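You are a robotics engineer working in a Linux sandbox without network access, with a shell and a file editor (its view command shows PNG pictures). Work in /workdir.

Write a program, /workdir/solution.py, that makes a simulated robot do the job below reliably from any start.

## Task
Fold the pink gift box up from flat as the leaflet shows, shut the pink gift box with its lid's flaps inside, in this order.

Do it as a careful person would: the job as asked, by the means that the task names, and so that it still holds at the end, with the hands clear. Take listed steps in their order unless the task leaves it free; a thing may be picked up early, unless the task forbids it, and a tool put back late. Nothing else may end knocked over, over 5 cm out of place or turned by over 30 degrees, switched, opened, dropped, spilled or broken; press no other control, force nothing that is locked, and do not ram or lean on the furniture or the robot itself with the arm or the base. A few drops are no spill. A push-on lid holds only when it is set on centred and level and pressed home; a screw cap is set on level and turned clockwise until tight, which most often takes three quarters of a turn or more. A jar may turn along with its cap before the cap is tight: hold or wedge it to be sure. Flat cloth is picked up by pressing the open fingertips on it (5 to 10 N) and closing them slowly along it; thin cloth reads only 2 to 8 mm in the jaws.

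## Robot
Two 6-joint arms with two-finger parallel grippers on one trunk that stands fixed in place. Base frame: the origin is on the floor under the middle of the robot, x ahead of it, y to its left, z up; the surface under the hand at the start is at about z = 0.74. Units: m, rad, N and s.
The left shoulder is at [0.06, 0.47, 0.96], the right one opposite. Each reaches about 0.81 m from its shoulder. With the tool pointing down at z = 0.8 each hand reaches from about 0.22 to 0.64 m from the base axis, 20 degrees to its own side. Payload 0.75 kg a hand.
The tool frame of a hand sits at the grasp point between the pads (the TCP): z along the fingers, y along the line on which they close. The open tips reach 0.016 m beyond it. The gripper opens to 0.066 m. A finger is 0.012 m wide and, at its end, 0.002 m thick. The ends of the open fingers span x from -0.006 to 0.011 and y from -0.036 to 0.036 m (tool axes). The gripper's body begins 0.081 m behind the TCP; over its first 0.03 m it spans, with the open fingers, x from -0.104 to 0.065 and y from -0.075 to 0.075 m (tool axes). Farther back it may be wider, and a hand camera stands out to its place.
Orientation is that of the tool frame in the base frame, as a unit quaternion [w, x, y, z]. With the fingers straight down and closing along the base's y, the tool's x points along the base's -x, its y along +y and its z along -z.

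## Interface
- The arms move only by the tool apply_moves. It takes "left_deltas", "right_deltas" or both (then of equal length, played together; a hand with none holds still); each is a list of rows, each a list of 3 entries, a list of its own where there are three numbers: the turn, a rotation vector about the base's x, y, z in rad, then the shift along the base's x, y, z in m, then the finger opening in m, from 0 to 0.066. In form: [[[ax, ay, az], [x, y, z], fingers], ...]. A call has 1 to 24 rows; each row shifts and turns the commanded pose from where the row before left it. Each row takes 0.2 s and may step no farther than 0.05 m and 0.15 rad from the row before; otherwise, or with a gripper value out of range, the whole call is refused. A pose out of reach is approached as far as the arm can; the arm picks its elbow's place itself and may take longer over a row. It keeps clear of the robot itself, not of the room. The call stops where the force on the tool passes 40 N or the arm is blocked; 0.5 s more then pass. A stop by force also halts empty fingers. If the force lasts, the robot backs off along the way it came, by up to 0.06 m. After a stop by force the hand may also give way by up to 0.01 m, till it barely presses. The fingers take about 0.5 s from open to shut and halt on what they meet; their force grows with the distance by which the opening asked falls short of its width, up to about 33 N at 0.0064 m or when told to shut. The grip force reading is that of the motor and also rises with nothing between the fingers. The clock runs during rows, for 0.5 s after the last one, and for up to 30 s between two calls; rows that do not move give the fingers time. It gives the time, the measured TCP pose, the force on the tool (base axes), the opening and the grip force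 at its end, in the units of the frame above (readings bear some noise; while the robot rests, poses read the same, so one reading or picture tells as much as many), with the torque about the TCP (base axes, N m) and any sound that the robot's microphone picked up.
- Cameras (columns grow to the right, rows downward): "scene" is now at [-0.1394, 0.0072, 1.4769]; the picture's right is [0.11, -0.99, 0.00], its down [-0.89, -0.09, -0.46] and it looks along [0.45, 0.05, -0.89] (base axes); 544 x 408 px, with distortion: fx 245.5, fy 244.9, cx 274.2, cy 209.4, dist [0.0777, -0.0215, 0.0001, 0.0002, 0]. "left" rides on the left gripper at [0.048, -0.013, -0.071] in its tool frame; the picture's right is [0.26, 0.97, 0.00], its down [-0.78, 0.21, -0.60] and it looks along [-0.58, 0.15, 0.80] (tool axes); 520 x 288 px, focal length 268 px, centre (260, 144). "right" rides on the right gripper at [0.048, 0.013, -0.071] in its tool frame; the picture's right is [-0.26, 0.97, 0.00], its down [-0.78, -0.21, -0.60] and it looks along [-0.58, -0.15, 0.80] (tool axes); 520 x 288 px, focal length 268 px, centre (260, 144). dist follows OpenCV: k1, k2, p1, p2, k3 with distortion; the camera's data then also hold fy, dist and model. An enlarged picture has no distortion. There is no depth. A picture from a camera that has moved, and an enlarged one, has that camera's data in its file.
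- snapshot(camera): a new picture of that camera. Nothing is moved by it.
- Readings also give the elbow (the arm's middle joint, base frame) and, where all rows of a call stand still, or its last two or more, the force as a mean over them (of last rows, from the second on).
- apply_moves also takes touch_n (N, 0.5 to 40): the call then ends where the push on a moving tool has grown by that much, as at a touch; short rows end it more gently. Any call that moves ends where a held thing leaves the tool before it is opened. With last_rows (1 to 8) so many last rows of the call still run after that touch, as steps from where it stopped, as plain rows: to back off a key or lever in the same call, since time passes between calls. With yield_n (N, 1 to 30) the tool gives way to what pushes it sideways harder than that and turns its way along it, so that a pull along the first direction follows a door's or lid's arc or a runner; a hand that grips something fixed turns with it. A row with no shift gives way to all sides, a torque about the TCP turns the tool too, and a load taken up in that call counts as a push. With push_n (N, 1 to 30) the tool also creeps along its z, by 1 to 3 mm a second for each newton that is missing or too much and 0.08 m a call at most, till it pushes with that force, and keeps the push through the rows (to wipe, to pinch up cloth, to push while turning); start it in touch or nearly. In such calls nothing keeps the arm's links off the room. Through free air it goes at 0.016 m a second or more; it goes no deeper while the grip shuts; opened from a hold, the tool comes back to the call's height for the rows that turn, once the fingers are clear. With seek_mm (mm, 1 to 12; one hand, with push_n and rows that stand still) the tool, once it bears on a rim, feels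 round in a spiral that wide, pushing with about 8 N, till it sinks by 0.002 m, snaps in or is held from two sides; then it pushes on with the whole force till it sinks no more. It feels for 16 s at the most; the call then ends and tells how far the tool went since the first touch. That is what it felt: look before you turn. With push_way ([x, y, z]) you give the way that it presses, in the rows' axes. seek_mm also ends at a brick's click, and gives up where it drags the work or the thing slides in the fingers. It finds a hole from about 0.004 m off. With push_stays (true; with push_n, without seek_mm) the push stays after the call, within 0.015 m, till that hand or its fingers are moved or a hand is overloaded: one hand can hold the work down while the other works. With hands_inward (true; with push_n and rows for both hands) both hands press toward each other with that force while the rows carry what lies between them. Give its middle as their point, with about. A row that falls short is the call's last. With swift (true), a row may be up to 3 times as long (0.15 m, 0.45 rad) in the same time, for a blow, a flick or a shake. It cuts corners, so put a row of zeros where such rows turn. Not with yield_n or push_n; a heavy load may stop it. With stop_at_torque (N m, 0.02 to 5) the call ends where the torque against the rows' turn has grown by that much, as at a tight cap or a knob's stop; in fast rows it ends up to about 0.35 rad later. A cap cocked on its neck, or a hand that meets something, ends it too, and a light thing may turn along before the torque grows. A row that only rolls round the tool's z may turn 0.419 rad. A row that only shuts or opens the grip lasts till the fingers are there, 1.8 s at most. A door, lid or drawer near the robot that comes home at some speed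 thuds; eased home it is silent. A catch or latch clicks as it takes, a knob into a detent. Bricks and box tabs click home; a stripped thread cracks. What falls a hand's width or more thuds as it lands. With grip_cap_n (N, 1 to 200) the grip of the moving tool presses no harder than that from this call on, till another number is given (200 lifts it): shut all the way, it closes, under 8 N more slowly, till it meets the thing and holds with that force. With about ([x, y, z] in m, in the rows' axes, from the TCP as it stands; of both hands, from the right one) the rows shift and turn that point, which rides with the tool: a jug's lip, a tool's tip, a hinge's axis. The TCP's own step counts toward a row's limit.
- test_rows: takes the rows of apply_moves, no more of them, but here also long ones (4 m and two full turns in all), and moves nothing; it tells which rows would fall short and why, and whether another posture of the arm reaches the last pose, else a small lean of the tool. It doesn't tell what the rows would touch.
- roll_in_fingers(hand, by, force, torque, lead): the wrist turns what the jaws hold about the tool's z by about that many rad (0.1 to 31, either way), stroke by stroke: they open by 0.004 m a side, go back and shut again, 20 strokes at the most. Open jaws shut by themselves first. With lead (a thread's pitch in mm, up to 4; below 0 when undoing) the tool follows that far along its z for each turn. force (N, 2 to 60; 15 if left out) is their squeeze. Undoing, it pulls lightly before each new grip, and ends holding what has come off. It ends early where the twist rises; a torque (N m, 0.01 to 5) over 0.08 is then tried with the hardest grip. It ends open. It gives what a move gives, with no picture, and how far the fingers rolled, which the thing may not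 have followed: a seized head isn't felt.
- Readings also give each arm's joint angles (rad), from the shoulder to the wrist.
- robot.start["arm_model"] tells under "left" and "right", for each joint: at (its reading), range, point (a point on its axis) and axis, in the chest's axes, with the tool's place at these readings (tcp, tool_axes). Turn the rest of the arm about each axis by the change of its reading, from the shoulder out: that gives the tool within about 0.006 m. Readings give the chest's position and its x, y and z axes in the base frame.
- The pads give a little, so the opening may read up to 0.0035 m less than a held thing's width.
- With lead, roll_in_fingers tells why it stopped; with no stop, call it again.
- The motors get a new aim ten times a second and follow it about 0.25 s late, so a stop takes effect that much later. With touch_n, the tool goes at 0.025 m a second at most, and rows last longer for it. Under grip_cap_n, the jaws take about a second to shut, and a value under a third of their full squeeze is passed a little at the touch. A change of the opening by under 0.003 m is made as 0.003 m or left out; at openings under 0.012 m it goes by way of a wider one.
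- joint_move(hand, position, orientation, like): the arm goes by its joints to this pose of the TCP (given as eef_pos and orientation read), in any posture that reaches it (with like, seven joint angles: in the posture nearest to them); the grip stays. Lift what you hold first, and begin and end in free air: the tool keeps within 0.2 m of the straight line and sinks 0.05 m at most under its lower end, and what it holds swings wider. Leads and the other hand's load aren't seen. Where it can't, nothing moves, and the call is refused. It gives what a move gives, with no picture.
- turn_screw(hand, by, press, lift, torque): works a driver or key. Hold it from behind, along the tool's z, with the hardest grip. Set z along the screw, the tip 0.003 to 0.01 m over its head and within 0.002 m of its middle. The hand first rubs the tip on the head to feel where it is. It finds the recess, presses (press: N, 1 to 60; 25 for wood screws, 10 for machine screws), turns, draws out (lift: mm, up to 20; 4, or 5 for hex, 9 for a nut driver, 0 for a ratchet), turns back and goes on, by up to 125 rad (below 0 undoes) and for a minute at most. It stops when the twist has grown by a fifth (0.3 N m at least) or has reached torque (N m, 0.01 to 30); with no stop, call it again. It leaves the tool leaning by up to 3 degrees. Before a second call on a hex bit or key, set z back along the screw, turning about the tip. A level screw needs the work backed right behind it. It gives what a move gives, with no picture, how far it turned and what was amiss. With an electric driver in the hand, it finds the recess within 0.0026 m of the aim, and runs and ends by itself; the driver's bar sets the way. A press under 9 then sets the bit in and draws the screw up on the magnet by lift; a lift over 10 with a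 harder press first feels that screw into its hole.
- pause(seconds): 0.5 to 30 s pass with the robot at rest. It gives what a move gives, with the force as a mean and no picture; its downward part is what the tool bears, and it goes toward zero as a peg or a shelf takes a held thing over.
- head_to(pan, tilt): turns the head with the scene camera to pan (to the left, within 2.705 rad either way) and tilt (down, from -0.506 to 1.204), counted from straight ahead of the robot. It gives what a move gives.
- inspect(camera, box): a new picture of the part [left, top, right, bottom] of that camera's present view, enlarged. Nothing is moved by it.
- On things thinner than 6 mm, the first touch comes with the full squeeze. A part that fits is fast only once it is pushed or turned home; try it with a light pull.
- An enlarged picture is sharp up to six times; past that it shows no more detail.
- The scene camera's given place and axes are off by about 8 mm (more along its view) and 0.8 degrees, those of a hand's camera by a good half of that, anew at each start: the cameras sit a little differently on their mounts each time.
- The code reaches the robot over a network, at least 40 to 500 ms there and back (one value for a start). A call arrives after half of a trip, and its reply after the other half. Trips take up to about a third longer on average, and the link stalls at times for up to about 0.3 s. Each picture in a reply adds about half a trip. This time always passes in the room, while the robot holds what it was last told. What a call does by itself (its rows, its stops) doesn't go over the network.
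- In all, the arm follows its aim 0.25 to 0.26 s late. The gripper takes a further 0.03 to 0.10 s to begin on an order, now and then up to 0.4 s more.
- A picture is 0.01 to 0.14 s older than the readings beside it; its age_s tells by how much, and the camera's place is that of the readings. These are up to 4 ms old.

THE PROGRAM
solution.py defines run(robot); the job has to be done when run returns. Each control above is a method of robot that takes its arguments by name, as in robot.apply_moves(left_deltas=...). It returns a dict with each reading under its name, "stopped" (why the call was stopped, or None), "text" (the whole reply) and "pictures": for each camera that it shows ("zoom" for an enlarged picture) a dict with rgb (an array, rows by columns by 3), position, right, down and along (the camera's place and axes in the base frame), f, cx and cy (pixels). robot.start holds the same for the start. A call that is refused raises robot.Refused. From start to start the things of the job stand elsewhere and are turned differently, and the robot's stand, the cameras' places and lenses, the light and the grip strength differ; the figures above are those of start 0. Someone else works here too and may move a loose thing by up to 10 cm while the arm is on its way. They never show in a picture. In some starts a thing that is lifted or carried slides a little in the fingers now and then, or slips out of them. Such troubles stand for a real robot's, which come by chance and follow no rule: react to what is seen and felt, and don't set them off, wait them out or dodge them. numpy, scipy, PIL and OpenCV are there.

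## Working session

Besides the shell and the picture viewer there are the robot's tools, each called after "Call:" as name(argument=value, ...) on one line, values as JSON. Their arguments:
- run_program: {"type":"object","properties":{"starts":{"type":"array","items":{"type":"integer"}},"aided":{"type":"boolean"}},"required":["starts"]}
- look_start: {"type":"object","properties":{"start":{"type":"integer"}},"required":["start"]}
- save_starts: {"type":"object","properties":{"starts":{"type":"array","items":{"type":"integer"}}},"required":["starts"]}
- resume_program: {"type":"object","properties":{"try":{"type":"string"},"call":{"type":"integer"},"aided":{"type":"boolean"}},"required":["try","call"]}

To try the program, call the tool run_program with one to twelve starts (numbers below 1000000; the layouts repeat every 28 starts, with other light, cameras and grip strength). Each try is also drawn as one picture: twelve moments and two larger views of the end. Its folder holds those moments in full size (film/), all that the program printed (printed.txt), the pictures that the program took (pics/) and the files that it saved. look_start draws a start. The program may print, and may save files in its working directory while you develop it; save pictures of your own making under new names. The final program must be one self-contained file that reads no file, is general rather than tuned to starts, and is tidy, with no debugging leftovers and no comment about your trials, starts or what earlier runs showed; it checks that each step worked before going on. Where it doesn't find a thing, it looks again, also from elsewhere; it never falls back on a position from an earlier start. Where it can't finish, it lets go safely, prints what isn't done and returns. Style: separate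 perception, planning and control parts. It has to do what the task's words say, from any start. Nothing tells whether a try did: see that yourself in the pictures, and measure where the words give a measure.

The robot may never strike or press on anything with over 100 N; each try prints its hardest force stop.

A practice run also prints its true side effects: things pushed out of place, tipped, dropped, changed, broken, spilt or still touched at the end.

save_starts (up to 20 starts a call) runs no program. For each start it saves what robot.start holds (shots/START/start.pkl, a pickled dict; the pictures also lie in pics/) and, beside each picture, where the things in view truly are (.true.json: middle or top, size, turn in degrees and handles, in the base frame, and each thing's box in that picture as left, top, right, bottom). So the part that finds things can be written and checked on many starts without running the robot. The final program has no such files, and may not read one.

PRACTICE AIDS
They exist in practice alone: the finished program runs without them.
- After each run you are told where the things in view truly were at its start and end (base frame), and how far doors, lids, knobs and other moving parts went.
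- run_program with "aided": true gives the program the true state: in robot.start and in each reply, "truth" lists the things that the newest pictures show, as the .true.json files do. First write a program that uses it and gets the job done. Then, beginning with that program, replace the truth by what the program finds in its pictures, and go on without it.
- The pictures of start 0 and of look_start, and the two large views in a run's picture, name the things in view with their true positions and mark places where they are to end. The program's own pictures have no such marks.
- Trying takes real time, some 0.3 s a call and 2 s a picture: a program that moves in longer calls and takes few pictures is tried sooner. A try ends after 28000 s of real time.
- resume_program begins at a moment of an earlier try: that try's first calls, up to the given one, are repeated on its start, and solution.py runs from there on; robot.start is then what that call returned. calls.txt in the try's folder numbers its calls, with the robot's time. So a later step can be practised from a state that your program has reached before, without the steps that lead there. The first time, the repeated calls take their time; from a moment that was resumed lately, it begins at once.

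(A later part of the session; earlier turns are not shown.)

```bash
cd /workdir; wc -l src/*; cat src/a_geometry.py
```

```text
  202 src/a_geometry.py
  367 src/b_vision.py
  212 src/c_planning.py
  156 src/d_control.py
  567 src/e_job.py
 1504 total
"""Folds a flat mailer box up with two arms and shuts its lid.

Lengths are in mm, angles in degrees and forces in N. Moves are planned in the box's own axes.
"""
import re
from collections import namedtuple

import cv2
import numpy as np
from scipy.ndimage import map_coordinates
from scipy.optimize import least_squares
from scipy.spatial.transform import Rotation

# ======================================================================== geometry

EX, EY, UP = np.eye(3)
ZERO = np.zeros(3)
TABLE_Z = 740.0


class Mishap(Exception):
    """Something did not go as planned; the step under way has to start over."""


def sin(degrees):
    return np.sin(np.radians(degrees))


def cos(degrees):
    return np.cos(np.radians(degrees))


def heading(v):
    return np.degrees(np.arctan2(v[1], v[0]))


def length(v):
    return float(np.linalg.norm(v))


def turn(axis, degrees):
    """Rotation matrix about a unit axis."""
    x, y, z = axis
    k = np.array([[0, -z, y], [z, 0, -x], [-y, x, 0]])
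    return np.eye(3) + sin(degrees) * k + (1 - cos(degrees)) * k @ k


def to_vector(rotation):
    return np.degrees(Rotation.from_matrix(rotation).as_rotvec())


def from_vector(vector):
    return Rotation.from_rotvec(np.radians(vector)).as_matrix()


class Frame:
    """A rigid placement. Calling it maps a point from its own axes to those it stands in."""

    def __init__(self, origin=ZERO, axes=np.eye(3)):
        self.origin, self.axes = np.array(origin, float), np.array(axes, float)

    @classmethod
    def level(cls, origin, yaw):
        return cls(origin, turn(UP, yaw))

    @classmethod
    def about(cls, point, axis, degrees):
        rotation = turn(axis, degrees)
        return cls(point - rotation @ point, rotation)

    def __call__(self, point):
        return np.asarray(point, float) @ self.axes.T + self.origin

    def __matmul__(self, other):
        return Frame(self(other.origin), self.axes @ other.axes)

    def inverse(self):
        return Frame(-self.origin @ self.axes, self.axes.T)

    @property
    def yaw(self):
        return heading(self.axes[:, 0])

    @property
    def handedness(self):
        return 1 if np.linalg.det(self.axes) > 0 else -1


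# ======================================================================== the blank
# Box axes: origin under the middle of the base, Y toward the lid, X away from the robot. Where the
# lid lies to the robot's right, these axes are mirrored and the hands swap their parts.

CARD = 3.0
HALF_X, HALF_Y, WALL = 91.5, 76.6, 43.0
EAR_Y, LID_X, LID_LENGTH, FLAP = 73.2, 87.0, 143.1, 35.0
LID_START = HALF_Y + WALL
LID_END = LID_START + LID_LENGTH


class Panel:
    """A convex piece of card. Its outline, on the flat blank, begins with its own crease."""

    def __init__(self, name, parent, outline, creases=(0,)):
        self.name, self.parent = name, parent
        corners = np.c_[np.array(outline, float), np.zeros(len(outline))]
        sides = np.roll(corners, -1, 0) - corners
        ways = sides / np.linalg.norm(sides, axis=1)[:, None]
        normals = np.cross(ways, UP)
        normals *= np.sign(normals[0] @ (corners[0] - corners.mean(0)))
        self.hinge, self.axis = corners[0] + UP * CARD / 2, np.cross(UP, normals[0])
        self.planes = np.vstack([normals, UP, -UP])
        self.offsets = np.r_[(normals * corners).sum(1), CARD, 0]
        self.pink = np.array([k in creases for k in range(len(corners))] + [True, True])
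        marks = [(corner + side * (k + 0.5) / n + UP * z, way)
                 for corner, side, way in zip(corners, sides, ways)
                 for n in [max(1, round(length(side) / 5))] for k in range(n) for z in (0, CARD)]
        self.marks, self.ways = (np.array(column) for column in zip(*marks))


def blank_panels():
    def band(x0, y0, x1, y1):
        return [(-x0, y0), (x0, y0), (x1, y1), (-x1, y1)]

    panels = [
        Panel('base', None, band(HALF_X, -HALF_Y, HALF_X, HALF_Y), (0, 1, 2, 3)),
        Panel('front wall', 'base', band(93.3, -HALF_Y, 93.3, -119.6), (0, 2)),
        Panel('wall top', 'front wall', band(89.3, -119.6, 89.3, -126.4), (0, 2)),
        Panel('inner wall', 'wall top', band(89.3, -126.4, 86.5, -167.3)),
        Panel('back wall', 'base', band(92, HALF_Y, 92, LID_START), (0, 2)),
        Panel('lid', 'back wall', band(LID_X, LID_START, LID_X, LID_END), (0, 1, 2, 3)),
        Panel('flap', 'lid', band(82.2, LID_END, 70.6, LID_END + FLAP))]
    for which, sign in (('near', -1), ('far', 1)):
        def placed(*outline):
            return [(sign * x, y) for x, y in outline]

        side = which + ' side'
        panels += [
            Panel(side, 'base', placed((HALF_X, -EAR_Y), (HALF_X, EAR_Y), (135, EAR_Y),
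                                       (135, -EAR_Y)), (0, 1, 3)),
            Panel(which + ' front ear', side, placed((94.8, -EAR_Y), (133.2, -EAR_Y), (133.2, -109),
                                                     (123.3, -128.8), (94.8, -128.8))),
            Panel(which + ' back ear', side, placed((94.8, EAR_Y), (133.2, EAR_Y), (133.2, 104.5),
                                                    (123.3, 124), (94.8, 124))),
            Panel(which + ' tab', 'inner wall', placed((33, -167.3), (68.5, -167.3), (65.5, -170.3),
                                                       (35.5, -170.3))),
            Panel(which + ' wing', 'lid', placed((LID_X, 126.8), (LID_X, 256.5), (122.4, 243), (122.4, 163),
                                                 (108, 140), (101.6, 133), (94, 128)))]
    return panels


PANELS = blank_panels()
FLAT = {panel.name: 0.0 for panel in PANELS}


def unfold(folds):
    """The frame of each panel in the box's axes, for these crease angles."""
    frames = {None: Frame()}
    for panel in PANELS:
        frames[panel.name] = frames[panel.parent] @ Frame.about(panel.hinge, panel.axis, folds[panel.name])
    return frames


# ======================================================================== the arms

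LEFT, RIGHT = HANDS = 'left', 'right'
SIDE = {LEFT: 1, RIGHT: -1}
SHOULDER = {hand: np.array([60, 470 * SIDE[hand], 960.0]) for hand in HANDS}
UPPER_ARM, FOREARM, WRIST_TO_TOOL = np.array([59.55, 0, 300]), 300.0, 199.8
JOINTS = ((UP, ZERO), (EY, UPPER_ARM), (EY, UP * FOREARM), (UP, ZERO), (EY, ZERO), (UP, UP * WRIST_TO_TOOL))
LOWEST = np.array([-174, -103, 15, -171, -103, -171])
HIGHEST = np.array([174, 69, 177, 171, 124, 171])
TIP = np.array([3.5, 0, 16])  # the middle of the fingertips, in the tool's axes
TIP_HALF_WIDTH, OPEN = 4.9, 66.0


def arm_frames(hand, joints):
    """A frame at each joint, from the shoulder out, and last that of the tool."""
    frames = [Frame(SHOULDER[hand])]
    for (axis, link), angle in zip(JOINTS, joints):
        rotation = turn(axis, angle)
        frames.append(frames[-1] @ Frame(rotation @ link, rotation))
    return frames


def tool_frame(hand, joints):
    return arm_frames(hand, joints)[-1]


def joints_for(hand, tool, near=None):
    """The joint angles for a tool frame: nearest to those given, else in the usual posture."""
    wrist = tool(-UP * WRIST_TO_TOOL) - SHOULDER[hand]
    upper, crook = length(UPPER_ARM), heading(UPPER_ARM[[2, 0]])
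    cosine = (wrist @ wrist - upper ** 2 - FOREARM ** 2) / (2 * upper * FOREARM)
    elbow = np.degrees(np.arccos(np.clip(cosine, -1, 1)))
    pitch = heading((wrist[2], length(wrist[:2]))) - heading((upper + FOREARM * cos(elbow), FOREARM * sin(elbow)))
    rest = (turn(UP, heading(wrist)) @ turn(EY, pitch + elbow)).T @ tool.axes
    joints = np.array([heading(wrist), pitch - crook, elbow + crook, heading(rest[:, 2]),
                       heading((rest[2, 2], length(rest[:2, 2]))), heading((-rest[2, 0], rest[2, 1]))])
    if near is None:
        return joints
    flipped = joints * [1, 1, 1, 1, -1, 1] + [0, 0, 0, 180, 0, 180]
    return near + min(((option - near + 180) % 360 - 180 for option in (joints, flipped)), key=length)
```

```bash
cd /workdir; cat src/c_planning.py src/d_control.py
```

```text
# ======================================================================== planning

LID, FRONT = 1, -1  # the two ends of the box, and the hands that work at them
NEAR, FAR = -1, 1
FLANKS = {NEAR: 'near', FAR: 'far'}
ENDS = {FRONT: 'front', LID: 'back'}
DOWN = np.diag([-1.0, 1.0, -1.0])
MID = CARD / 2


class Pose(namedtuple('Pose', 'tip axes opening')):
    """A hand: the point midway between its fingertips, the tool's axes and the jaws' opening."""

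    def shifted(self, by):
        return self._replace(tip=self.tip + by)

    def raised(self, by):
        return self.shifted(UP * by)

    def opened(self, opening):
        return self._replace(opening=opening)

    def carried(self, frame):
        return Pose(frame(self.tip), frame.axes @ self.axes * [1, frame.handedness, 1], self.opening)

    @property
    def tool(self):
        return Frame(self.tip - self.axes @ TIP, self.axes)


def lean(toward, tilt, roll=0):
    """Tool axes: the fingers lean by tilt from straight down toward a heading; unrolled, the jaws are level."""
    return turn(UP, toward) @ turn(EY, -tilt) @ DOWN @ turn(UP, roll)


def finger_at(point, axes, opening, way):
    """The pose that has, of the two fingertips, the one farther along this way at the point."""
    return Pose(point - np.sign(axes[:, 1] @ way) * axes[:, 1] * opening / 2, axes, opening)


def resting_on(point, axes, overlap=0):
    """Shut fingers whose lower edge rests on a point, so far behind their tips."""
    downward = -np.sign(round(axes[2, 0], 3)) * axes[:, 0]
    return Pose(point + axes[:, 2] * overlap - downward * (TIP_HALF_WIDTH + 0.1 * overlap), axes, 0.0)


def elbow_room(hand, poses):
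    """The least margin, over these poses, of the arm's joints from their limits and from a straight wrist."""
    joints, room = None, np.inf
    for pose in poses:
        joints = joints_for(hand, pose.tool, joints)
        room = min(room, 2 * (67 - joints[1]), joints[2] - 29, joints[4] - 14, 115 - joints[4],
                   160 - abs(joints[3]), 160 - abs(joints[5]))
    return room


def first_in_reach(hand, place, options, plan):
    """The first option whose planned poses leave the arm room enough, else the one that leaves most."""
    best = []
    for option in options:
        best.append((elbow_room(hand, [pose.carried(place) for pose in plan(option)]), option))
        if best[-1][0] > 6:
            break
    return max(best, key=lambda entry: entry[0])[1]


def on_edge(toward, tilt, flank=FAR):
    """Leaning tool axes with one finger above the other, and the long side of the hand's body toward a flank."""
    return min((lean(toward, tilt, roll) for roll in (90, -90)), key=lambda axes: flank * axes[0, 0])


def leans(toward, tilt, flank):
    """Tool axes for a pressing hand, the wished-for ones first; with a flank, on edge toward it."""
    options = [(swing, other) for swing in range(-40, 41, 10) for other in range(15, 51, 5)]
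    return [on_edge(toward + swing, other, flank) if flank else lean(toward + swing, other)
            for swing, other in sorted(options, key=lambda option: abs(option[0]) / 2 + abs(option[1] - tilt))]


def polar(radius, angle, behind=0.0):
    """In a crease's cross-section (outward, up): a point of a panel at this angle, or so far behind it."""
    return np.array([radius * cos(angle) + behind * sin(angle), radius * sin(angle) - behind * cos(angle)])


class Crease(namedtuple('Crease', 'name hinge out width toward slant')):
    """A spot on a crease at which a hand works, with its jaws across the crease.

    out: the way in which the panel lies when flat. The fingers lean along the crease, toward a
    heading, by slant. A tilt above zero tips the hand's body inward, over the box.
    """

    def at(self, spot):
        return self.hinge + self.out * spot[0] + UP * spot[1]

    def axes(self, tilt):
        return turn(np.cross(self.out, UP), tilt) @ lean(self.toward, self.slant)

    def outer_finger(self, spot, tilt, opening):
        return finger_at(self.at(spot), self.axes(tilt), opening, self.out)

    def inner_finger(self, spot, tilt, opening=0.0):
        return finger_at(self.at(spot), self.axes(tilt), opening, -self.out)

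    def behind_edge(self, angle, tilt, depth, gap, opening=OPEN):
        """The outer finger a gap outside the panel's edge, its tip so deep below that edge."""
        return self.outer_finger(polar(self.width, angle) + polar(-depth, 90 + tilt, MID + gap), tilt, opening)

    def grip(self, angle, opening=0.0, radius=18):
        return Pose(self.at(polar(radius, angle)), self.axes(angle - 90), opening)

    def clamp(self, angle, pin=-42, depth=9):
        """The inner fingertip pins the card inside the crease; the outer finger holds the panel at this angle."""
        span = polar(self.width, angle, MID) - (pin, MID)
        opening = np.sqrt(max(span @ span - depth ** 2, 0))
        tilt = heading(span) - heading((opening, depth))
        if angle > 90 + tilt:
            span = polar(self.width - depth, angle, MID) - (pin, MID)
            tilt, opening = heading(span), length(span)
        return self.inner_finger((pin, MID), tilt, min(opening - 2, OPEN))

    def slants(self):
        return [self._replace(slant=slant) for slant in sorted(range(0, 51, 5), key=lambda s: abs(s - self.slant))]


def side_crease(flank, y, hand):
    return Crease(FLANKS[flank] + ' side', np.array([flank * HALF_X, y, MID]), flank * EX, 43.5, -90 * hand, 20)


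def wing_crease(flank, y, hand):
    return Crease(FLANKS[flank] + ' wing', np.array([flank * LID_X, y, MID]), flank * EX, 35.4, -90 * hand, 20)


def front_crease(x, y=-HALF_Y):
    return Crease('front wall', np.array([x, y, MID]), -EY, WALL, 0, 0)


FLAP_CREASE = Crease('flap', np.array([-58, LID_END, MID]), EY, FLAP, 0, 0)


def scoop_way(crease, start):
    """The poses that scoop a panel up with the outer finger: beside it, raising it, and closing on it."""
    tilt = -5 if crease.out[0] > 0 else -18
    angles = np.linspace(start, 70, 8)
    depths = 16 - angles / 20 if start < 14 else np.full(8, min(crease.width * sin(start) - 4.5, 16))
    upright = 90 + 0.8 * tilt
    return (crease.behind_edge(start, tilt, depths[0], 10),
            [crease.behind_edge(angle, tilt, depth, -2) for angle, depth in zip(angles, depths)],
            [crease.behind_edge(upright, upright - 90, 17, 0, opening) for opening in (OPEN, 50, 35, 20, 8)]
            + [crease.grip(upright)])


def hoist_way(crease, top):
    """Gripping a near panel, lift the card so that it tips over about the matching far crease."""
    span = 2 * abs(crease.hinge[0])
    return [crease.grip(90).shifted(span * np.array([1 - cos(angle), 0, sin(angle)]))
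            for angle in np.linspace(0, top, 7)]


def ear_grip(flank, end, angle, flip):
    """The grip on an ear at this angle to its side wall, which is tipped outward a little as the ear goes round."""
    along = np.array([-flank * sin(angle), end * cos(angle), 0])
    across = flip * np.array([flank * cos(angle), end * sin(angle), 0])
    tipped = turn(EY, flank * 9 * abs(sin(angle)) ** 0.7)
    return Pose(np.array([flank * HALF_X, end * EAR_Y, 0]) + tipped @ (UP * 22 + along * 34),
                tipped @ np.c_[np.cross(across, -UP), across, -UP], 0.0)


def roll_over(crease, spot, tilt, gap):
    """The inner fingertip at a spot (inward, up) on the inner wall, the outer one a gap off the front wall."""
    return crease.inner_finger((-spot[0], spot[1]), tilt, min((spot[0] + MID + gap) / cos(tilt), OPEN))


def lid_point(wall, slope, along, above=MID):
    """A point over the lid's outer face; slope is the sum of the back wall's and the lid's angles."""
    y, z = polar(WALL, wall) + polar(along, slope, above)
    return np.array([0, HALF_Y + y, MID + z])


PROP = np.array([0, HALF_Y + MID, 27.5])


def under_lid(y, z):
    """The upper finger of the hand behind the box at this spot, the lower one clear of the table."""
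    opening = np.clip((z - 58.5) * 2 / sin(70), 0, OPEN)
    return finger_at(np.array([0, y, z]), on_edge(-90, 70), opening, UP)


def lid_prop(tilt):
    """The lower finger against the upright back wall; the less the tilt, the farther the upper one bends the lid."""
    return finger_at(PROP, on_edge(-90, tilt), OPEN, -UP)


def flap_pinch(wall, slope, flap, radius=25):
    """One fingertip on the lid close to its end, the other on the flap."""
    upper = lid_point(wall, slope, LID_LENGTH - 20)
    span = upper - lid_point(wall, slope, LID_LENGTH, 0) - np.r_[0, polar(radius, slope + flap, MID)]
    return finger_at(upper, on_edge(90, heading(span[1:])), min(length(span), OPEN), EY)


def lid_press(wall, slope, tilt=5, opening=52):
    return finger_at(lid_point(wall, slope, LID_LENGTH - 20), on_edge(90, tilt), opening, EY)


def calibration_poses(hand):
    """Poses over the blank that tell the errors of an arm's joints apart."""
    side = SIDE[hand]
    return [Pose(np.array([x, side * y, TABLE_Z + z]), lean(-side * toward, tilt, side * roll), OPEN)
            for x, y, z, toward, tilt, roll in ((370, 170, 90, 0, 0, 0), (450, 130, 80, 0, -25, 0),
                                                (500, 70, 90, 90, 30, 0), (400, 120, 90, 90, 0, 0),
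                                                (390, 20, 90, 90, 40, 0), (380, 100, 90, 90, 30, 90),
                                                (400, 30, 110, 90, 50, 180), (370, 130, 120, 90, 60, 100))]


# ======================================================================== control

PLAY = np.array([0.17, 0.86, 0.40, 0, 0, 0])  # by which friction holds each joint back
STIFFNESS = np.array([1050, 5240, 4010, 1050, 1750, 350])  # N mm per degree


class Arm:
    """Turns true joint angles into the robot's rows, making up for the joints' offsets, sag and friction."""

    def __init__(self, hand, reply):
        self.hand, self.offsets, self.sag, self.opening = hand, np.zeros(6), np.zeros(6), OPEN
        self.firm = self.holding = False
        self.read(reply)
        self.start_from_rest()

    def read(self, reply):
        w, *xyz = reply[self.hand + '_orientation']
        tool = Frame(np.array(reply[self.hand + '_eef_pos']) * 1000, Rotation.from_quat([*xyz, w]).as_matrix())
        joints = np.degrees(reply[self.hand + '_joint angles'])[[0, 1, 3, 4, 5, 6]]
        self.motors = joints_for(self.hand, tool, joints * np.where([1, 0, 0, 1, 0, 1], -SIDE[self.hand], 1))
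        self.width = reply[self.hand + '_gripper_width'] * 1000

    def start_from_rest(self):
        """The robot now takes the measured pose for the commanded one."""
        self.command, self.goal = self.motors, self.motors + self.offsets
        self.way, self.push, self.pushing = np.zeros(6), ZERO, ZERO

    def set_offsets(self, offsets):
        self.goal, self.offsets = self.goal + offsets - self.offsets, offsets

    def pose_at(self, joints):
        tool = tool_frame(self.hand, joints)
        return Pose(tool(TIP), tool.axes, self.opening)

    @property
    def aim(self):
        return self.pose_at(self.goal)

    @property
    def pose(self):
        return self.pose_at(self.motors + self.offsets)

    def learn_sag(self):
        self.sag = self.motors - self.command + PLAY * self.way

    def row(self, goal, opening):
        """The turn, shift and opening that lead on to these joint angles, pushing with self.push."""
        frames = arm_frames(self.hand, goal)
        torques = [np.cross(frames[-1](TIP) - frame.origin, self.push) @ frame.axes @ axis
                   for frame, (axis, _) in zip(frames, JOINTS)]
        wanted = goal - self.offsets - self.sag + torques / STIFFNESS
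        gap = wanted - self.command + PLAY * self.way
        self.way = np.where(np.abs(gap) > 0.07, np.sign(gap), self.way) * (not self.firm)
        before, self.command = tool_frame(self.hand, self.command), wanted + PLAY * self.way
        after = tool_frame(self.hand, self.command)
        self.goal, self.opening, self.pushing = goal, float(np.clip(opening, 0, OPEN)), self.push
        return to_vector(after.axes @ before.axes.T), after.origin - before.origin, self.opening


def rows_between(start, end, step, swing):
    return max(1, int(np.ceil(max(length(end.tip - start.tip) / step,
                                  length(to_vector(end.axes @ start.axes.T)) / swing) - 1e-6)))


def part_way(start, end, share):
    return Pose(start.tip + (end.tip - start.tip) * share,
                from_vector(to_vector(end.axes @ start.axes.T) * share) @ start.axes, end.opening)


def within_limits(joints):
    if np.any(joints < LOWEST) or np.any(joints > HIGHEST):
        raise Mishap('a pose is out of reach')
    return joints


class Motion:
    """Moves the arms through poses given in the robot's base frame."""

    def __init__(self, robot):
        self.robot, self.heard = robot, ''
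        self.arms = {hand: Arm(hand, robot.start) for hand in HANDS}

    def follow(self, paths, step=35, swing=6.3, lag=0, **options):
        """Straight lines through each arm's poses, in step with each other; the jaws follow so many rows late."""
        count = max(map(len, paths.values()))
        paths = {arm: [arm.aim, *path] + [path[-1]] * (count - len(path)) for arm, path in paths.items()}
        tracks = {arm: [(arm.goal, arm.opening)] for arm in paths}
        for k in range(count):
            rows = max(rows_between(path[k], path[k + 1], step, swing) for path in paths.values())
            for arm, path in paths.items():
                for row in range(1, rows + 1):
                    pose = part_way(path[k], path[k + 1], row / rows)
                    joints = within_limits(joints_for(arm.hand, pose.tool, tracks[arm][-1][0]))
                    tracks[arm].append((joints, pose.opening))
        self.play({arm: [(track[min(k, len(track) - 1)][0], track[max(k - lag, 0)][1])
                         for k in range(1, len(track) + lag)] for arm, track in tracks.items()}, **options)

    def swing(self, goals):
        """By the joints to a pose for each arm, with the fingertips never lower than on the straight way."""
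        ends = {arm: within_limits(joints_for(arm.hand, pose.tool)) for arm, pose in goals.items()}
        rows = max(max(int(np.abs(ends[arm] - arm.goal).max() / 7), rows_between(arm.aim, pose, 35, 6.3))
                   for arm, pose in goals.items())
        tracks = {arm: [] for arm in goals}
        for arm, goal in goals.items():
            for share in np.linspace(0, 1, rows + 1)[1:]:
                joints = arm.goal + (ends[arm] - arm.goal) * share
                pose = arm.pose_at(joints)
                dip = max(part_way(arm.aim, goal, share).tip[2] - pose.tip[2], 0)
                tracks[arm].append((joints_for(arm.hand, pose.raised(dip).tool, joints), goal.opening))
        self.play(tracks, dwell=1, free=True)

    def play(self, tracks, dwell=0, free=False):
        """Send tracks of joint angles and openings, then dwell for some rows. free: they end in free air."""
        moved, count = list(tracks), max(map(len, tracks.values()))
        for arm in self.arms.values():
            if arm not in tracks and np.any(arm.push != arm.pushing):
                tracks[arm] = [(arm.goal, arm.opening)] * count
        pending, stops = [{arm: track[min(k, count - 1)] for arm, track in tracks.items()}
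                          for k in range(count + dwell)], 0
        while pending:
            done, stopped = self.send(pending[:18])
            pending, stops = pending[done:], stops + bool(stopped)
            if any(arm.holding and arm.width < 0.7 for arm in tracks):
                raise Mishap('the card slipped out of the fingers')
            if stopped and ('left the tool' not in stopped or stops > 6):
                raise Mishap('a move was stopped: ' + stopped)
        if free:
            for arm in moved:
                arm.learn_sag()

    def send(self, steps):
        """Send steps as rows; gives how many of them were done, and why the robot stopped, if it did."""
        rows, owners = {arm.hand + '_deltas': [] for arm in steps[0]}, []
        for k, step in enumerate(steps):
            jump = max(np.abs(goal - arm.goal).max() for arm, (goal, _) in step.items())
            moves = {arm.hand + '_deltas': arm.row(*target) for arm, target in step.items()}
            parts = 1 + int(max(max(length(spin) / 8.4, length(shift) / 49, jump / 11)
                                for spin, shift, _ in moves.values()))
            owners += [k] * parts
            for name, (spin, shift, opening) in moves.items():
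                rows[name] += [[np.radians(spin / parts).tolist(), (shift / parts / 1000).tolist(), opening / 1000]] * parts
        for first in range(0, len(owners), 24):
            reply = self.robot.apply_moves(**{name: part[first:first + 24] for name, part in rows.items()})
            self.heard += reply['text']
            for arm in self.arms.values():
                arm.read(reply)
            if reply['stopped']:
                for arm in steps[0]:
                    push = arm.push
                    arm.start_from_rest()
                    arm.push = push
                row = re.search(r'stopped in row (\d+)', reply['text'])
                return owners[min(first + (int(row.group(1)) if row else 1), len(owners)) - 1], reply['stopped']
        return len(steps), None
```

```bash
cd /workdir; cat src/e_job.py
```

```text
# ======================================================================== handling the box

class Bench:
    """What is known of the box, and the looks and moves that all steps are made of.

    Poses and forces are given in the box's axes, hands as LID or FRONT.
    """

    def __init__(self, robot):
        self.eyes, self.motion = Eyes(robot), Motion(robot)
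        self.arms = {LID: self.motion.arms[LEFT], FRONT: self.motion.arms[RIGHT]}
        self.place, self.folds = Frame((400, 0, TABLE_Z)), dict(FLAT)
        self.doubtful, self.edge = [], None

    # ---- looking

    def find_blank(self):
        for pan, aside in ((0, 330), (0, 420), (20, 420), (-20, 420)):
            self.motion.swing({arm: Pose(np.array([370, SIDE[hand] * aside, TABLE_Z + 200]), DOWN, OPEN)
                               for hand, arm in self.motion.arms.items()})
            self.eyes.turn_head(pan)
            try:
                rough = find_blank(self.eyes.scene(np.array([440, 600 * sin(pan), TABLE_Z]), 480))
            except Mishap:
                continue
            if rough.share > 0.45:
                return rough.place
        raise Mishap('the flat box is not in sight')

    def calibrate(self):
        """Find the blank, and learn from views of it where the hands and cameras truly are."""
        self.place = self.find_blank()
        before = fit_blank(self.eyes.box(self.place, FLAT), self.place, (12, 8, 5, 3, 3))
        shots = {hand: [] for hand in HANDS}
        for hand, arm in self.motion.arms.items():
            aside = arm.aim
            for pose in calibration_poses(hand):
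                self.motion.swing({arm: pose})
                shots[hand].append((self.eyes.hand(arm), arm.motors))
            self.motion.swing({arm: aside})
        scene = self.eyes.box(self.place, FLAT)
        if sighting([scene], [before.place], FLAT).share < 0.8 * before.share:
            raise Mishap('the box has been moved')
        true = calibrate(scene, shots, self.place)
        if true.share < 0.6:
            raise Mishap('the views of the box do not agree')
        scene.camera = scene.camera @ true.head
        self.edge = table_edge(scene, true.place.origin[2])
        self.place, self.eyes.head, self.eyes.mounts = true.place, true.head, true.mounts
        for hand, arm in self.motion.arms.items():
            arm.set_offsets(true.offsets[hand])
            self.arms[SIDE[hand] * self.place.handedness] = arm

    def track(self):
        """Follow the box with the head's camera; gives the view in which it was found."""
        view = self.eyes.box(self.place, self.folds)
        seen = locate(view, self.place, self.folds)
        if seen.share < 0.5:
            wide = self.eyes.box(self.place, self.folds, margin=190)
            other = self.eyes.box(locate(wide, self.place, self.folds, anywhere=True).place, self.folds)
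            seen, view = max((seen, view), (locate(other, self.place, self.folds, anywhere=True), other),
                             key=lambda option: option[0].share)
        if seen.share < 0.25:
            raise Mishap('the box is not in sight')
        self.place = seen.place
        return view

    def make_sure_of_place(self):
        before = self.place
        self.track()
        if max(length(self.place(EY * y) - before(EY * y)) for y in (-100, 200)) > 20:
            raise Mishap('the box has moved')

    def read_creases(self, hands):
        views = [self.track()] + [self.eyes.hand(self.arms[hand]) for hand in hands]
        seen = read_creases(views, self.place, self.folds, self.doubtful)
        if seen.share < 0.35:
            raise Mishap('the box does not look as it should')
        self.place, self.folds = seen.place, seen.folds

    def survey(self):
        """With both hands clear and their cameras on the box, read its place and its creases."""
        shape = Shape(self.folds)
        names = self.doubtful or ['base']
        focus = shape.points[np.isin([panel.name for panel in PANELS], names)[MARK_PANEL]].mean(0)[1]
        for hand in sorted(self.arms, key=lambda hand: abs(self.arms[hand].aim.tip[1])):
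            self.stand_back(hand, focus)
        self.read_creases(self.arms)
        self.doubtful = []

    def lookout(self, hand, focus):
        """A pose beside the box from which the hand's camera sees it round this Y."""
        side = SIDE[self.arms[hand].hand]
        y = side * np.clip(side * self.place(EY * focus)[1] + 220, 160, 360)
        pose = Pose(np.array([380, y, self.place.origin[2] + max(self.ceiling(), 150)]), lean(-90 * side, 10), OPEN)
        return pose.carried(self.place.inverse())

    def expect(self, changes):
        """Note what these creases should now be at, and that they have to be read again."""
        self.folds = {**self.folds, **changes}
        self.doubtful = [name for name in self.folds if name in changes or name in self.doubtful]

    # ---- moving

    def ceiling(self):
        return Shape(self.folds).points[:, 2].max() + 28

    def aim(self, hand):
        return self.arms[hand].aim.carried(self.place.inverse())

    def pose(self, hand):
        return self.arms[hand].pose.carried(self.place.inverse())

    def choose(self, hand, options, plan):
        return first_in_reach(self.arms[hand].hand, self.place, options, plan)

    def together(self, paths, **options):
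        self.motion.follow({self.arms[hand]: [pose.carried(self.place) for pose in path]
                            for hand, path in paths.items()}, **options)

    def go(self, hand, *poses, **options):
        self.together({hand: poses or [self.aim(hand)]}, **options)

    def push(self, hand, force):
        """From the next move on, the hand bears on what it touches with this force."""
        self.arms[hand].push = self.place.axes @ force

    def travel(self, goals):
        """Through free air, above the box, to a pose for each hand."""
        ceiling = self.ceiling()

        def clear(pose):
            return pose.raised(max(ceiling - pose.tip[2], 0))

        low = {hand: [clear(self.aim(hand))] for hand in goals if self.aim(hand).tip[2] < ceiling - 8}
        if low:
            self.together(low, free=True)
        self.motion.swing({self.arms[hand]: clear(pose).carried(self.place) for hand, pose in goals.items()})

    def come(self, hand, pose, above=12):
        """Down to a pose from above, after a last look at where the box is."""
        self.travel({hand: pose.raised(50)})
        self.make_sure_of_place()
        self.go(hand, pose.raised(above), free=True, dwell=1)
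        self.go(hand, pose, step=8)

    def pressing_pose(self, hand, x, y, flank=None, motions=()):
        def plan(axes):
            pose = resting_on(np.array([x, y, CARD]), axes)
            return [pose.raised(70), pose] + [pose.carried(motion) for motion in motions]

        return plan(self.choose(hand, leans(-90 * hand, 25, flank), plan))[1]

    def hold_down(self, hand, pose, force=13):
        self.come(hand, pose, above=15)
        self.push(hand, -UP * force)
        self.go(hand)

    def ease_off(self, *hands):
        for hand in hands:
            self.push(hand, ZERO)
        self.together({hand: [self.pose(hand).raised(18), self.pose(hand).raised(65)] for hand in hands}, free=True)

    def stand_back(self, hand, focus):
        pose = self.lookout(hand, focus)
        if length(pose.tip - self.aim(hand).tip) > 25:
            self.travel({hand: pose})

    def shut_on_card(self, hand, *poses):
        self.go(hand, *poses, dwell=3)
        if not 0.7 < self.arms[hand].width < 12:
            raise Mishap('the fingers missed the card')
        self.arms[hand].holding = True

    def let_go(self, hand, opening=36):
        self.arms[hand].holding = False
        pose = self.aim(hand).opened(opening)
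        self.go(hand, pose, dwell=2)
        self.go(hand, pose.shifted(-pose.axes[:, 2] * 30), pose.shifted(-pose.axes[:, 2] * 30).raised(25), free=True)

    def grip_from_above(self, hand, crease, angle, radius=18):
        """Take a panel that stands about upright."""
        grip = crease.grip(angle, radius=radius)
        self.come(hand, grip.opened(50), above=crease.width - radius + 10)
        self.shut_on_card(hand, grip.opened(25), grip)

    def retreat(self):
        """Let go of everything and draw both hands back along their fingers."""
        for hand, arm in self.arms.items():
            opening = max(arm.opening, 30) if arm.holding else arm.opening
            arm.holding = arm.firm = False
            self.push(hand, ZERO)
            pose = self.pose(hand).opened(opening)
            if pose.tip[2] < self.ceiling():
                self.go(hand, pose, dwell=2)
                self.go(hand, pose.shifted(-pose.axes[:, 2] * 50), step=20, free=True)

    # ---- bringing the box to where a step is done

    def station(self, inward, y):
        """The box square to the table, its middle so far in from the table's edge."""
        side = self.place.handedness
        return Frame((self.edge + inward, side * y, self.place.origin[2]), np.diag([1, side, 1]))

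    def is_at(self, goal, slack=1.0):
        off = goal.inverse() @ self.place
        return max(abs(off.origin[0]) / 4, abs(off.origin[1]) / 12, abs(off.yaw) / 2.5) < slack

    def bring(self, inward, y, slack=1.5):
        goal = self.station(inward, y)
        for _ in range(3):
            if self.is_at(goal, slack):
                return
            if self.folds['near side'] > 55:
                self.carry(goal)
            else:
                self.drag(goal)
            self.track()
        if not self.is_at(goal, 2 * slack):
            raise Mishap('the box could not be brought into place')

    def steer(self, hands, goal, lift, **options):
        """Move the hands, and the box with them, until the camera sees it at the goal."""
        for _ in range(4):
            motion = self.place.inverse() @ goal
            self.together({hand: [self.aim(hand).raised(lift), self.aim(hand).carried(motion).raised(lift),
                                  self.aim(hand).carried(motion)] for hand in hands}, swing=4, dwell=1, **options)
            self.place = goal
            self.track()
            if self.is_at(goal):
                break

    def drag(self, goal):
        """Slide the flat card under the fingertips of both hands."""
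        poses = {}
        for hand, y in ((LID, 170), (FRONT, -50)):
            x = np.clip(self.edge + 50 - self.place(EY * y)[0], -40, 60)
            poses[hand] = self.pressing_pose(hand, x, y, motions=[self.place.inverse() @ goal])
        self.travel({hand: pose.raised(50) for hand, pose in poses.items()})
        self.make_sure_of_place()
        self.together({hand: [pose.raised(15)] for hand, pose in poses.items()}, free=True, dwell=1)
        self.together({hand: [pose] for hand, pose in poses.items()}, step=6)
        for hand in poses:
            self.push(hand, -UP * 10)
        self.steer(poses, goal, 0, step=12)
        self.together({hand: [self.pose(hand)] for hand in poses}, step=12)
        self.ease_off(*poses)

    def carry(self, goal):
        """Take the box by its near side wall and set it down at the goal."""
        angle, motion = np.clip(self.folds['near side'], 70, 90), self.place.inverse() @ goal
        spot = np.array([-HALF_X, 20, 0])
        hand = LID if (self.place(spot)[1] + goal(spot)[1]) * goal.handedness > 0 else FRONT
        crease = self.choose(hand, side_crease(NEAR, spot[1], hand).slants(), lambda option: [
            option.grip(angle).raised(55), option.grip(angle), option.grip(angle).carried(motion),
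            option.grip(angle).carried(motion).raised(55)])
        self.grip_from_above(hand, crease, angle)
        self.steer([hand], goal, 3, step=20, free=True)
        self.let_go(hand)
        self.stand_back(hand, 0)


# ======================================================================== the steps of the job

Pair = namedtuple('Pair', 'crease middle apart at_edge inside')
SIDES = Pair(side_crease, 0, 50, (100, 5), (70, 55))
WINGS = Pair(wing_crease, 203, 27, (88, -195), (66, -160))


class Job(Bench):
    """The leaflet's steps. Card springs back, so each panel is bent well past where it has to stay."""

    def __init__(self, robot):
        super().__init__(robot)
        self.locked = False

    def take(self, hand, crease, holder):
        """Get a panel into the jaws and upright; while it is scooped up, the other hand holds the card at holder."""
        start = self.folds[crease.name]
        self.expect({crease.name: start})
        if start > 58:
            self.grip_from_above(hand, crease, start)
        else:
            beside, rising, closing = scoop_way(crease, max(start, 0))
            self.hold_down(-hand, self.pressing_pose(-hand, *holder, flank=NEAR if crease.out[0] > 0 else FAR))
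            self.come(hand, beside)
            self.go(hand, rising[0].shifted(crease.out), step=6)
            self.push(hand, -crease.out * 4)
            self.push(-hand, crease.out * 2.4 - UP * 13)
            self.go(hand, *rising, step=7)
            self.push(hand, -crease.out * 2)
            self.shut_on_card(hand, *closing)
            self.push(hand, ZERO)
            self.push(-hand, -UP * 13)
        self.go(hand, crease.grip(90))
        if start <= 58:
            self.ease_off(-hand)

    def bend(self, hand, crease, top):
        """Bend the gripped panel over, and let it go where it will come to rest."""
        rest = 0.65 * (top - 18.5)
        self.go(hand, *[crease.grip(angle).raised(2) for angle in np.linspace(90, top, 4)[1:]], dwell=8)
        self.go(hand, *[crease.grip(angle).raised(1) for angle in np.linspace(top, rest + 4, 4)[1:]])
        self.expect({crease.name: rest})
        self.let_go(hand)

    def pair_crease(self, pair, flank, extra=lambda crease: []):
        """The hand that folds the near or far panel of a pair, and where it works."""
        def plan(crease):
            beside, rising, _ = scoop_way(crease, np.clip(self.folds[crease.name], 0, 58))
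            return [beside.raised(50), *rising[::3], *map(crease.grip, (90, 105, 120, 135)), *extra(crease)]

        return flank, self.choose(flank, pair.crease(flank, pair.middle + flank * pair.apart, flank).slants(), plan)

    def start_pair(self, pair):
        """Lift the near panel at the table's edge, crack the far crease by hoisting it, and fold the near one."""
        self.bring(*pair.at_edge)
        hand, near = self.pair_crease(pair, NEAR, lambda crease: hoist_way(crease, 56))
        far = pair.crease(FAR, pair.middle + 0.8 * pair.apart, -hand)
        self.take(hand, near, (15, pair.middle + 50))
        self.folds[near.name] = 90
        self.hold_down(-hand, self.pressing_pose(-hand, *far.at((0.6 * far.width, 0))[:2]), 12)
        self.expect({far.name: 24})
        way = hoist_way(near, 56)
        self.go(hand, *way[1:], step=20, dwell=8)
        self.push(-hand, ZERO)
        pose = self.pose(-hand)
        self.go(-hand, pose.shifted((5, 0, 20)), pose.shifted((10, 30, 80)), free=True)
        self.stand_back(-hand, pair.middle)
        self.go(hand, *way[-2::-1], step=20)
        self.bend(hand, near, 135)

    def fold_up(self, pair, flank):
        flat = flank == NEAR and self.folds[pair.crease(flank, 0, flank).name] < 20
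        self.bring(*(pair.at_edge if flank == NEAR else pair.inside), slack=1.5 if flat else 3)
        hand, crease = self.pair_crease(pair, flank)
        self.take(hand, crease, (-15 * flank, pair.middle - flank * 50))
        self.stand_back(-hand, pair.middle)
        self.bend(hand, crease, 135)

    def fold_ear(self, flank, end):
        self.bring(70, 48 * end, slack=3)
        name = f'{FLANKS[flank]} {ENDS[end]} ear'
        start = self.folds[name]
        angles = np.linspace(start, 155, 9)
        flip = self.choose(end, (-1, 1), lambda option: [ear_grip(flank, end, start, option).raised(50)] + [
            ear_grip(flank, end, angle, option) for angle in angles])
        grip = ear_grip(flank, end, start, flip)
        top = unfold(self.folds)[name]((flank * 124, end * (EAR_Y + 34), MID))
        aside = (top - grip.tip) * [1, 1, 0]
        self.hold_down(-end, self.pressing_pose(-end, 0, -end * 145))
        self.expect({name: start})
        self.come(end, grip.opened(50).shifted(aside), above=32)
        self.shut_on_card(end, grip.opened(25).shifted(aside / 2), grip)
        self.go(end, *[ear_grip(flank, end, angle, flip).raised(4) for angle in angles], swing=7.5, dwell=8)
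        self.go(end, *[ear_grip(flank, end, angle, flip).raised(2) for angle in (130, 105, 85)], swing=8)
        self.expect({name: 84})
        self.let_go(end, 30)
        self.ease_off(-end)

    def roll_front(self):
        """Raise the front wall, roll the inner wall over the ears and squeeze it home."""
        self.bring(70, -42, slack=3)
        crease = front_crease(-15)
        side = self.choose(LID, side_crease(NEAR, 38, LID)._replace(slant=30).slants(),
                           lambda option: [option.grip(90).raised(65), option.grip(90), option.grip(74)])
        self.grip_from_above(LID, side, self.folds[side.name])
        self.go(LID, side.grip(90))

        def lifted(height):
            return side.grip(90).shifted((2 * HALF_X - np.sqrt(4 * HALF_X ** 2 - height ** 2), 0, height))

        start = self.folds['front wall']
        self.expect({'front wall': start, 'wall top': self.folds['wall top'], 'inner wall': self.folds['inner wall']})
        self.come(FRONT, crease.inner_finger((110, 14), -52))
        self.go(LID, lifted(32), lifted(65), step=20)
        self.go(FRONT, crease.inner_finger((73, 14), -52), step=15)
        self.together({FRONT: [crease.inner_finger((71, 29), -52), crease.inner_finger((66, 41), -50)],
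                       LID: [lifted(39), lifted(0)]}, step=12)
        self.go(FRONT, *[crease.inner_finger(polar(73, angle), tilt)
                         for angle, tilt in ((45, -50), (60, -45), (75, -40), (90, -35))], step=15)
        self.go(FRONT, *[crease.inner_finger((-3, 44) + polar(30, angle, MID), tilt, opening) for angle, tilt, opening
                         in ((115, -30, 20), (140, -25, 45), (160, -25, 55), (180, -25, 55))], step=12)
        self.go(FRONT, *[roll_over(crease, (6.8, WALL) + polar(radius, -angle, -MID), tilt, gap)
                         for angle, radius, tilt, gap in ((25, 31, -22, 8), (40, 31, -18, 4), (55, 30, -12, 2),
                                                          (70, 26, -5, 0), (85, 21, 0, 0))], step=4, swing=2.5, dwell=2)
        squeeze = self.aim(FRONT).opened(0)
        self.go(FRONT, squeeze, dwell=3)
        for tilt in (-12, 6, -12, 0) if self.arms[FRONT].width > 12 else ():
            self.go(FRONT, squeeze._replace(axes=crease.axes(tilt)), swing=2.5, dwell=1)
        self.expect({'front wall': 90, 'wall top': 80, 'inner wall': 100, 'near side': 90, 'far side': 90,
                     'near front ear': 90, 'far front ear': 90})
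        self.doubtful = ['front wall', 'wall top', 'inner wall']
        self.let_go(LID)
        self.let_go(FRONT)

    def wall_top(self, x, roll):
        return resting_on(np.array([x, -HALF_Y + 8, WALL + CARD]), lean(90, 50, roll), overlap=12)

    def press_tabs(self):
        """Press on the wall's top until the tabs click into their slots."""
        self.motion.heard = ''
        self.hold_down(FRONT, self.wall_top(0, 0).raised(2))
        for force in (20, 27, 33):
            self.push(FRONT, -UP * force)
            self.go(FRONT, dwell=3)
            if 'click' in self.motion.heard:
                break
        self.expect({'front wall': 90, 'wall top': 90, 'inner wall': 90})
        self.ease_off(FRONT)
        self.locked = 'click' in self.motion.heard

    def flatten_wing(self, flank):
        """Clamp a wing down on the lid, so that it stays past upright and will clear the side wall."""
        self.bring(*WINGS.inside, slack=3)
        hand, angles = flank, np.linspace(75, 178, 12)
        crease = self.choose(hand, wing_crease(flank, WINGS.middle, hand).slants(),
                             lambda option: [option.clamp(72).raised(50), *map(option.clamp, angles)])
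        ready = finger_at(crease.at((-42, MID)), crease.clamp(72).axes, OPEN, -crease.out)
        self.expect({crease.name: self.folds[crease.name]})
        self.come(hand, ready, above=25)
        self.arms[hand].firm = True
        self.push(hand, -UP * 22)
        self.go(hand, ready, dwell=1)
        self.go(hand, *map(crease.clamp, angles), lag=1, swing=4, dwell=8)
        self.push(hand, -UP * 12)
        self.go(hand, *[crease.clamp(angle).raised(1) for angle in np.linspace(178, 88, 8)], lag=2, swing=8)
        self.arms[hand].firm = False
        self.push(hand, ZERO)
        self.go(hand, ready.shifted(crease.out * 3).raised(8), step=10, lag=2)
        self.go(hand, ready.raised(55), free=True)
        self.expect({crease.name: 96})

    def fold_flap(self):
        """The flap keeps much of its spring: that is what holds the lid shut."""
        self.bring(36, -90)
        self.take(LID, FLAP_CREASE, (20, 165))
        self.stand_back(FRONT, 150)
        self.bend(LID, FLAP_CREASE, 120)

    def raise_back(self):
        """Tip the tray over onto its back wall, while the lid lies on the table, and set it down again."""
        self.bring(62, 78, slack=3)
        crease = front_crease(-25, -EAR_Y)
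        way = [crease.grip(90, radius=16).carried(Frame.about(np.array([0, HALF_Y, MID]), -EX, angle)).raised(angle / 22)
               for angle in np.linspace(0, 94, 10)]
        self.stand_back(FRONT, -150)
        self.grip_from_above(LID, crease, 90, radius=16)
        self.expect({'back wall': 36, 'lid': 4})
        self.go(LID, *way[1:], step=25, dwell=15)
        self.go(LID, *way[-2::-1], step=30)
        self.let_go(LID, 40)

    def swing_lid_over(self):
        """From behind, push the back wall upright and bend the lid over until its flap hangs above the front wall."""
        end = lid_point(self.folds['back wall'], self.folds['back wall'] + self.folds['lid'], LID_LENGTH)
        low = min(end[2] - 20, 95)
        self.hold_down(FRONT, self.wall_top(0, 180))
        self.travel({LID: under_lid(270, low)})
        self.make_sure_of_place()
        self.go(LID, under_lid(265, low), free=True, dwell=1)
        self.expect({'back wall': 90, 'lid': 66, 'flap': self.folds['flap']})
        self.go(LID, *[under_lid(y, z) for y, z in ((205, low), (170, 115), (125, 115), (95, 98))], step=15)
        self.push(LID, -EY * 2)
        self.go(LID, under_lid(78, 90), lid_prop(70), step=6)
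        self.push(LID, -EY * 3)
        self.push(FRONT, EY * 2 - UP * 13)
        self.go(LID, lid_prop(50), lid_prop(39), swing=3, dwell=1)
        self.push(LID, ZERO)
        self.push(FRONT, -UP * 13)
        self.go(LID)
        self.push(FRONT, ZERO)
        pose = self.pose(FRONT)
        self.go(FRONT, pose.shifted((0, -5, 8)), pose.shifted((0, -65, 15)), free=True)
        self.stand_back(FRONT, 0)
        self.read_creases([FRONT])

    def tuck_flap(self):
        """Pinch the flap past square, lower it inside the front wall and press the lid home."""
        wall, flap = self.folds['back wall'], self.folds['flap']
        slope = wall + self.folds['lid']
        if not 140 < slope < 168:
            raise Mishap('the lid does not stand over the box')
        self.come(FRONT, flap_pinch(wall, slope, flap - 22, 38), above=15)
        slope = max(slope, 156)
        self.go(FRONT, flap_pinch(wall, slope, flap, 29), lag=1, step=8)
        for angle, force in ((85, 3), (108, 5)):
            self.push(LID, -EY * force)
            self.push(FRONT, EY * force)
            self.go(FRONT, flap_pinch(wall, slope, (angle + flap) / 2), flap_pinch(wall, slope, angle),
                    lag=1, swing=3.5, dwell=1)
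            flap = angle
        self.go(FRONT, flap_pinch(wall, 169, flap - 2), step=5, dwell=1)
        self.push(LID, ZERO)
        self.push(FRONT, ZERO)
        self.go(FRONT, lid_press(wall, 170, 22, 34), lid_press(wall, 171, 10, 44), lid_press(wall, 172), lag=1, dwell=1)
        self.go(FRONT, lid_press(wall, 181), step=4, dwell=5)
        self.expect({'back wall': 88, 'lid': 92, 'flap': 88})
        pose = self.pose(LID)
        self.go(LID, pose.shifted((0, 15, 15)), pose.shifted((0, 60, 80)), free=True)
        self.go(FRONT, lid_press(wall, 181).raised(20), step=4)

    def shut_lid(self):
        self.bring(62, 78, slack=3)
        self.swing_lid_over()
        self.tuck_flap()

    def next_step(self):
        """What is to be done next, by the state of the box: its name, method and arguments."""
        folds = self.folds
        if self.edge is None:
            return 'finding the box', self.calibrate, ()
        if not self.locked:
            if min(folds['front wall'], folds['wall top'] + 20, folds['inner wall']) > 78:
                return 'pressing the tabs home', self.press_tabs, ()
            if folds['far side'] < 17:
                return 'raising the sides', self.start_pair, (SIDES,)
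            for flank, which in FLANKS.items():
                if folds[which + ' side'] < 62:
                    return f'raising the {which} side', self.fold_up, (SIDES, flank)
            for end in (LID, FRONT):
                for flank in (FAR, NEAR):
                    name = f'{FLANKS[flank]} {ENDS[end]} ear'
                    if folds[name] < 66:
                        return 'turning in the ' + name, self.fold_ear, (flank, end)
            return 'rolling the front wall in', self.roll_front, ()
        if folds['back wall'] < 25:
            if folds['far wing'] < 17:
                return 'raising the wings', self.start_pair, (WINGS,)
            for flank, which in FLANKS.items():
                if folds[which + ' wing'] < 60:
                    return f'raising the {which} wing', self.fold_up, (WINGS, flank)
            for flank, which in FLANKS.items():
                if folds[which + ' wing'] < 88:
                    return f'setting the {which} wing', self.flatten_wing, (flank,)
            if folds['flap'] < 50:
                return "raising the lid's flap", self.fold_flap, ()
            return 'raising the back wall', self.raise_back, ()
        if folds['back wall'] + folds['lid'] < 176:
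            return 'shutting the lid', self.shut_lid, ()
        return None

    def work(self):
        tries, unsure = {}, False
        while True:
            name, method, arguments = ('looking at the box', self.survey, ()) if unsure else self.next_step() or (None,) * 3
            if name is None:
                print('Done: the box is folded up and its lid is shut.')
                return
            tries[name] = tries.get(name, 0) + 1
            if tries[name] > 3:
                print(f'Not done: {name}, and all that comes after it.')
                return
            try:
                method(*arguments)
                tries['looking at the box'] = 0 if unsure else tries.get('looking at the box', 0)
                unsure = not unsure
            except Mishap as mishap:
                print(f'While {name}: {mishap}.')
                self.retreat()
                unsure = self.edge is not None


def run(robot):
    Job(robot).work()
```

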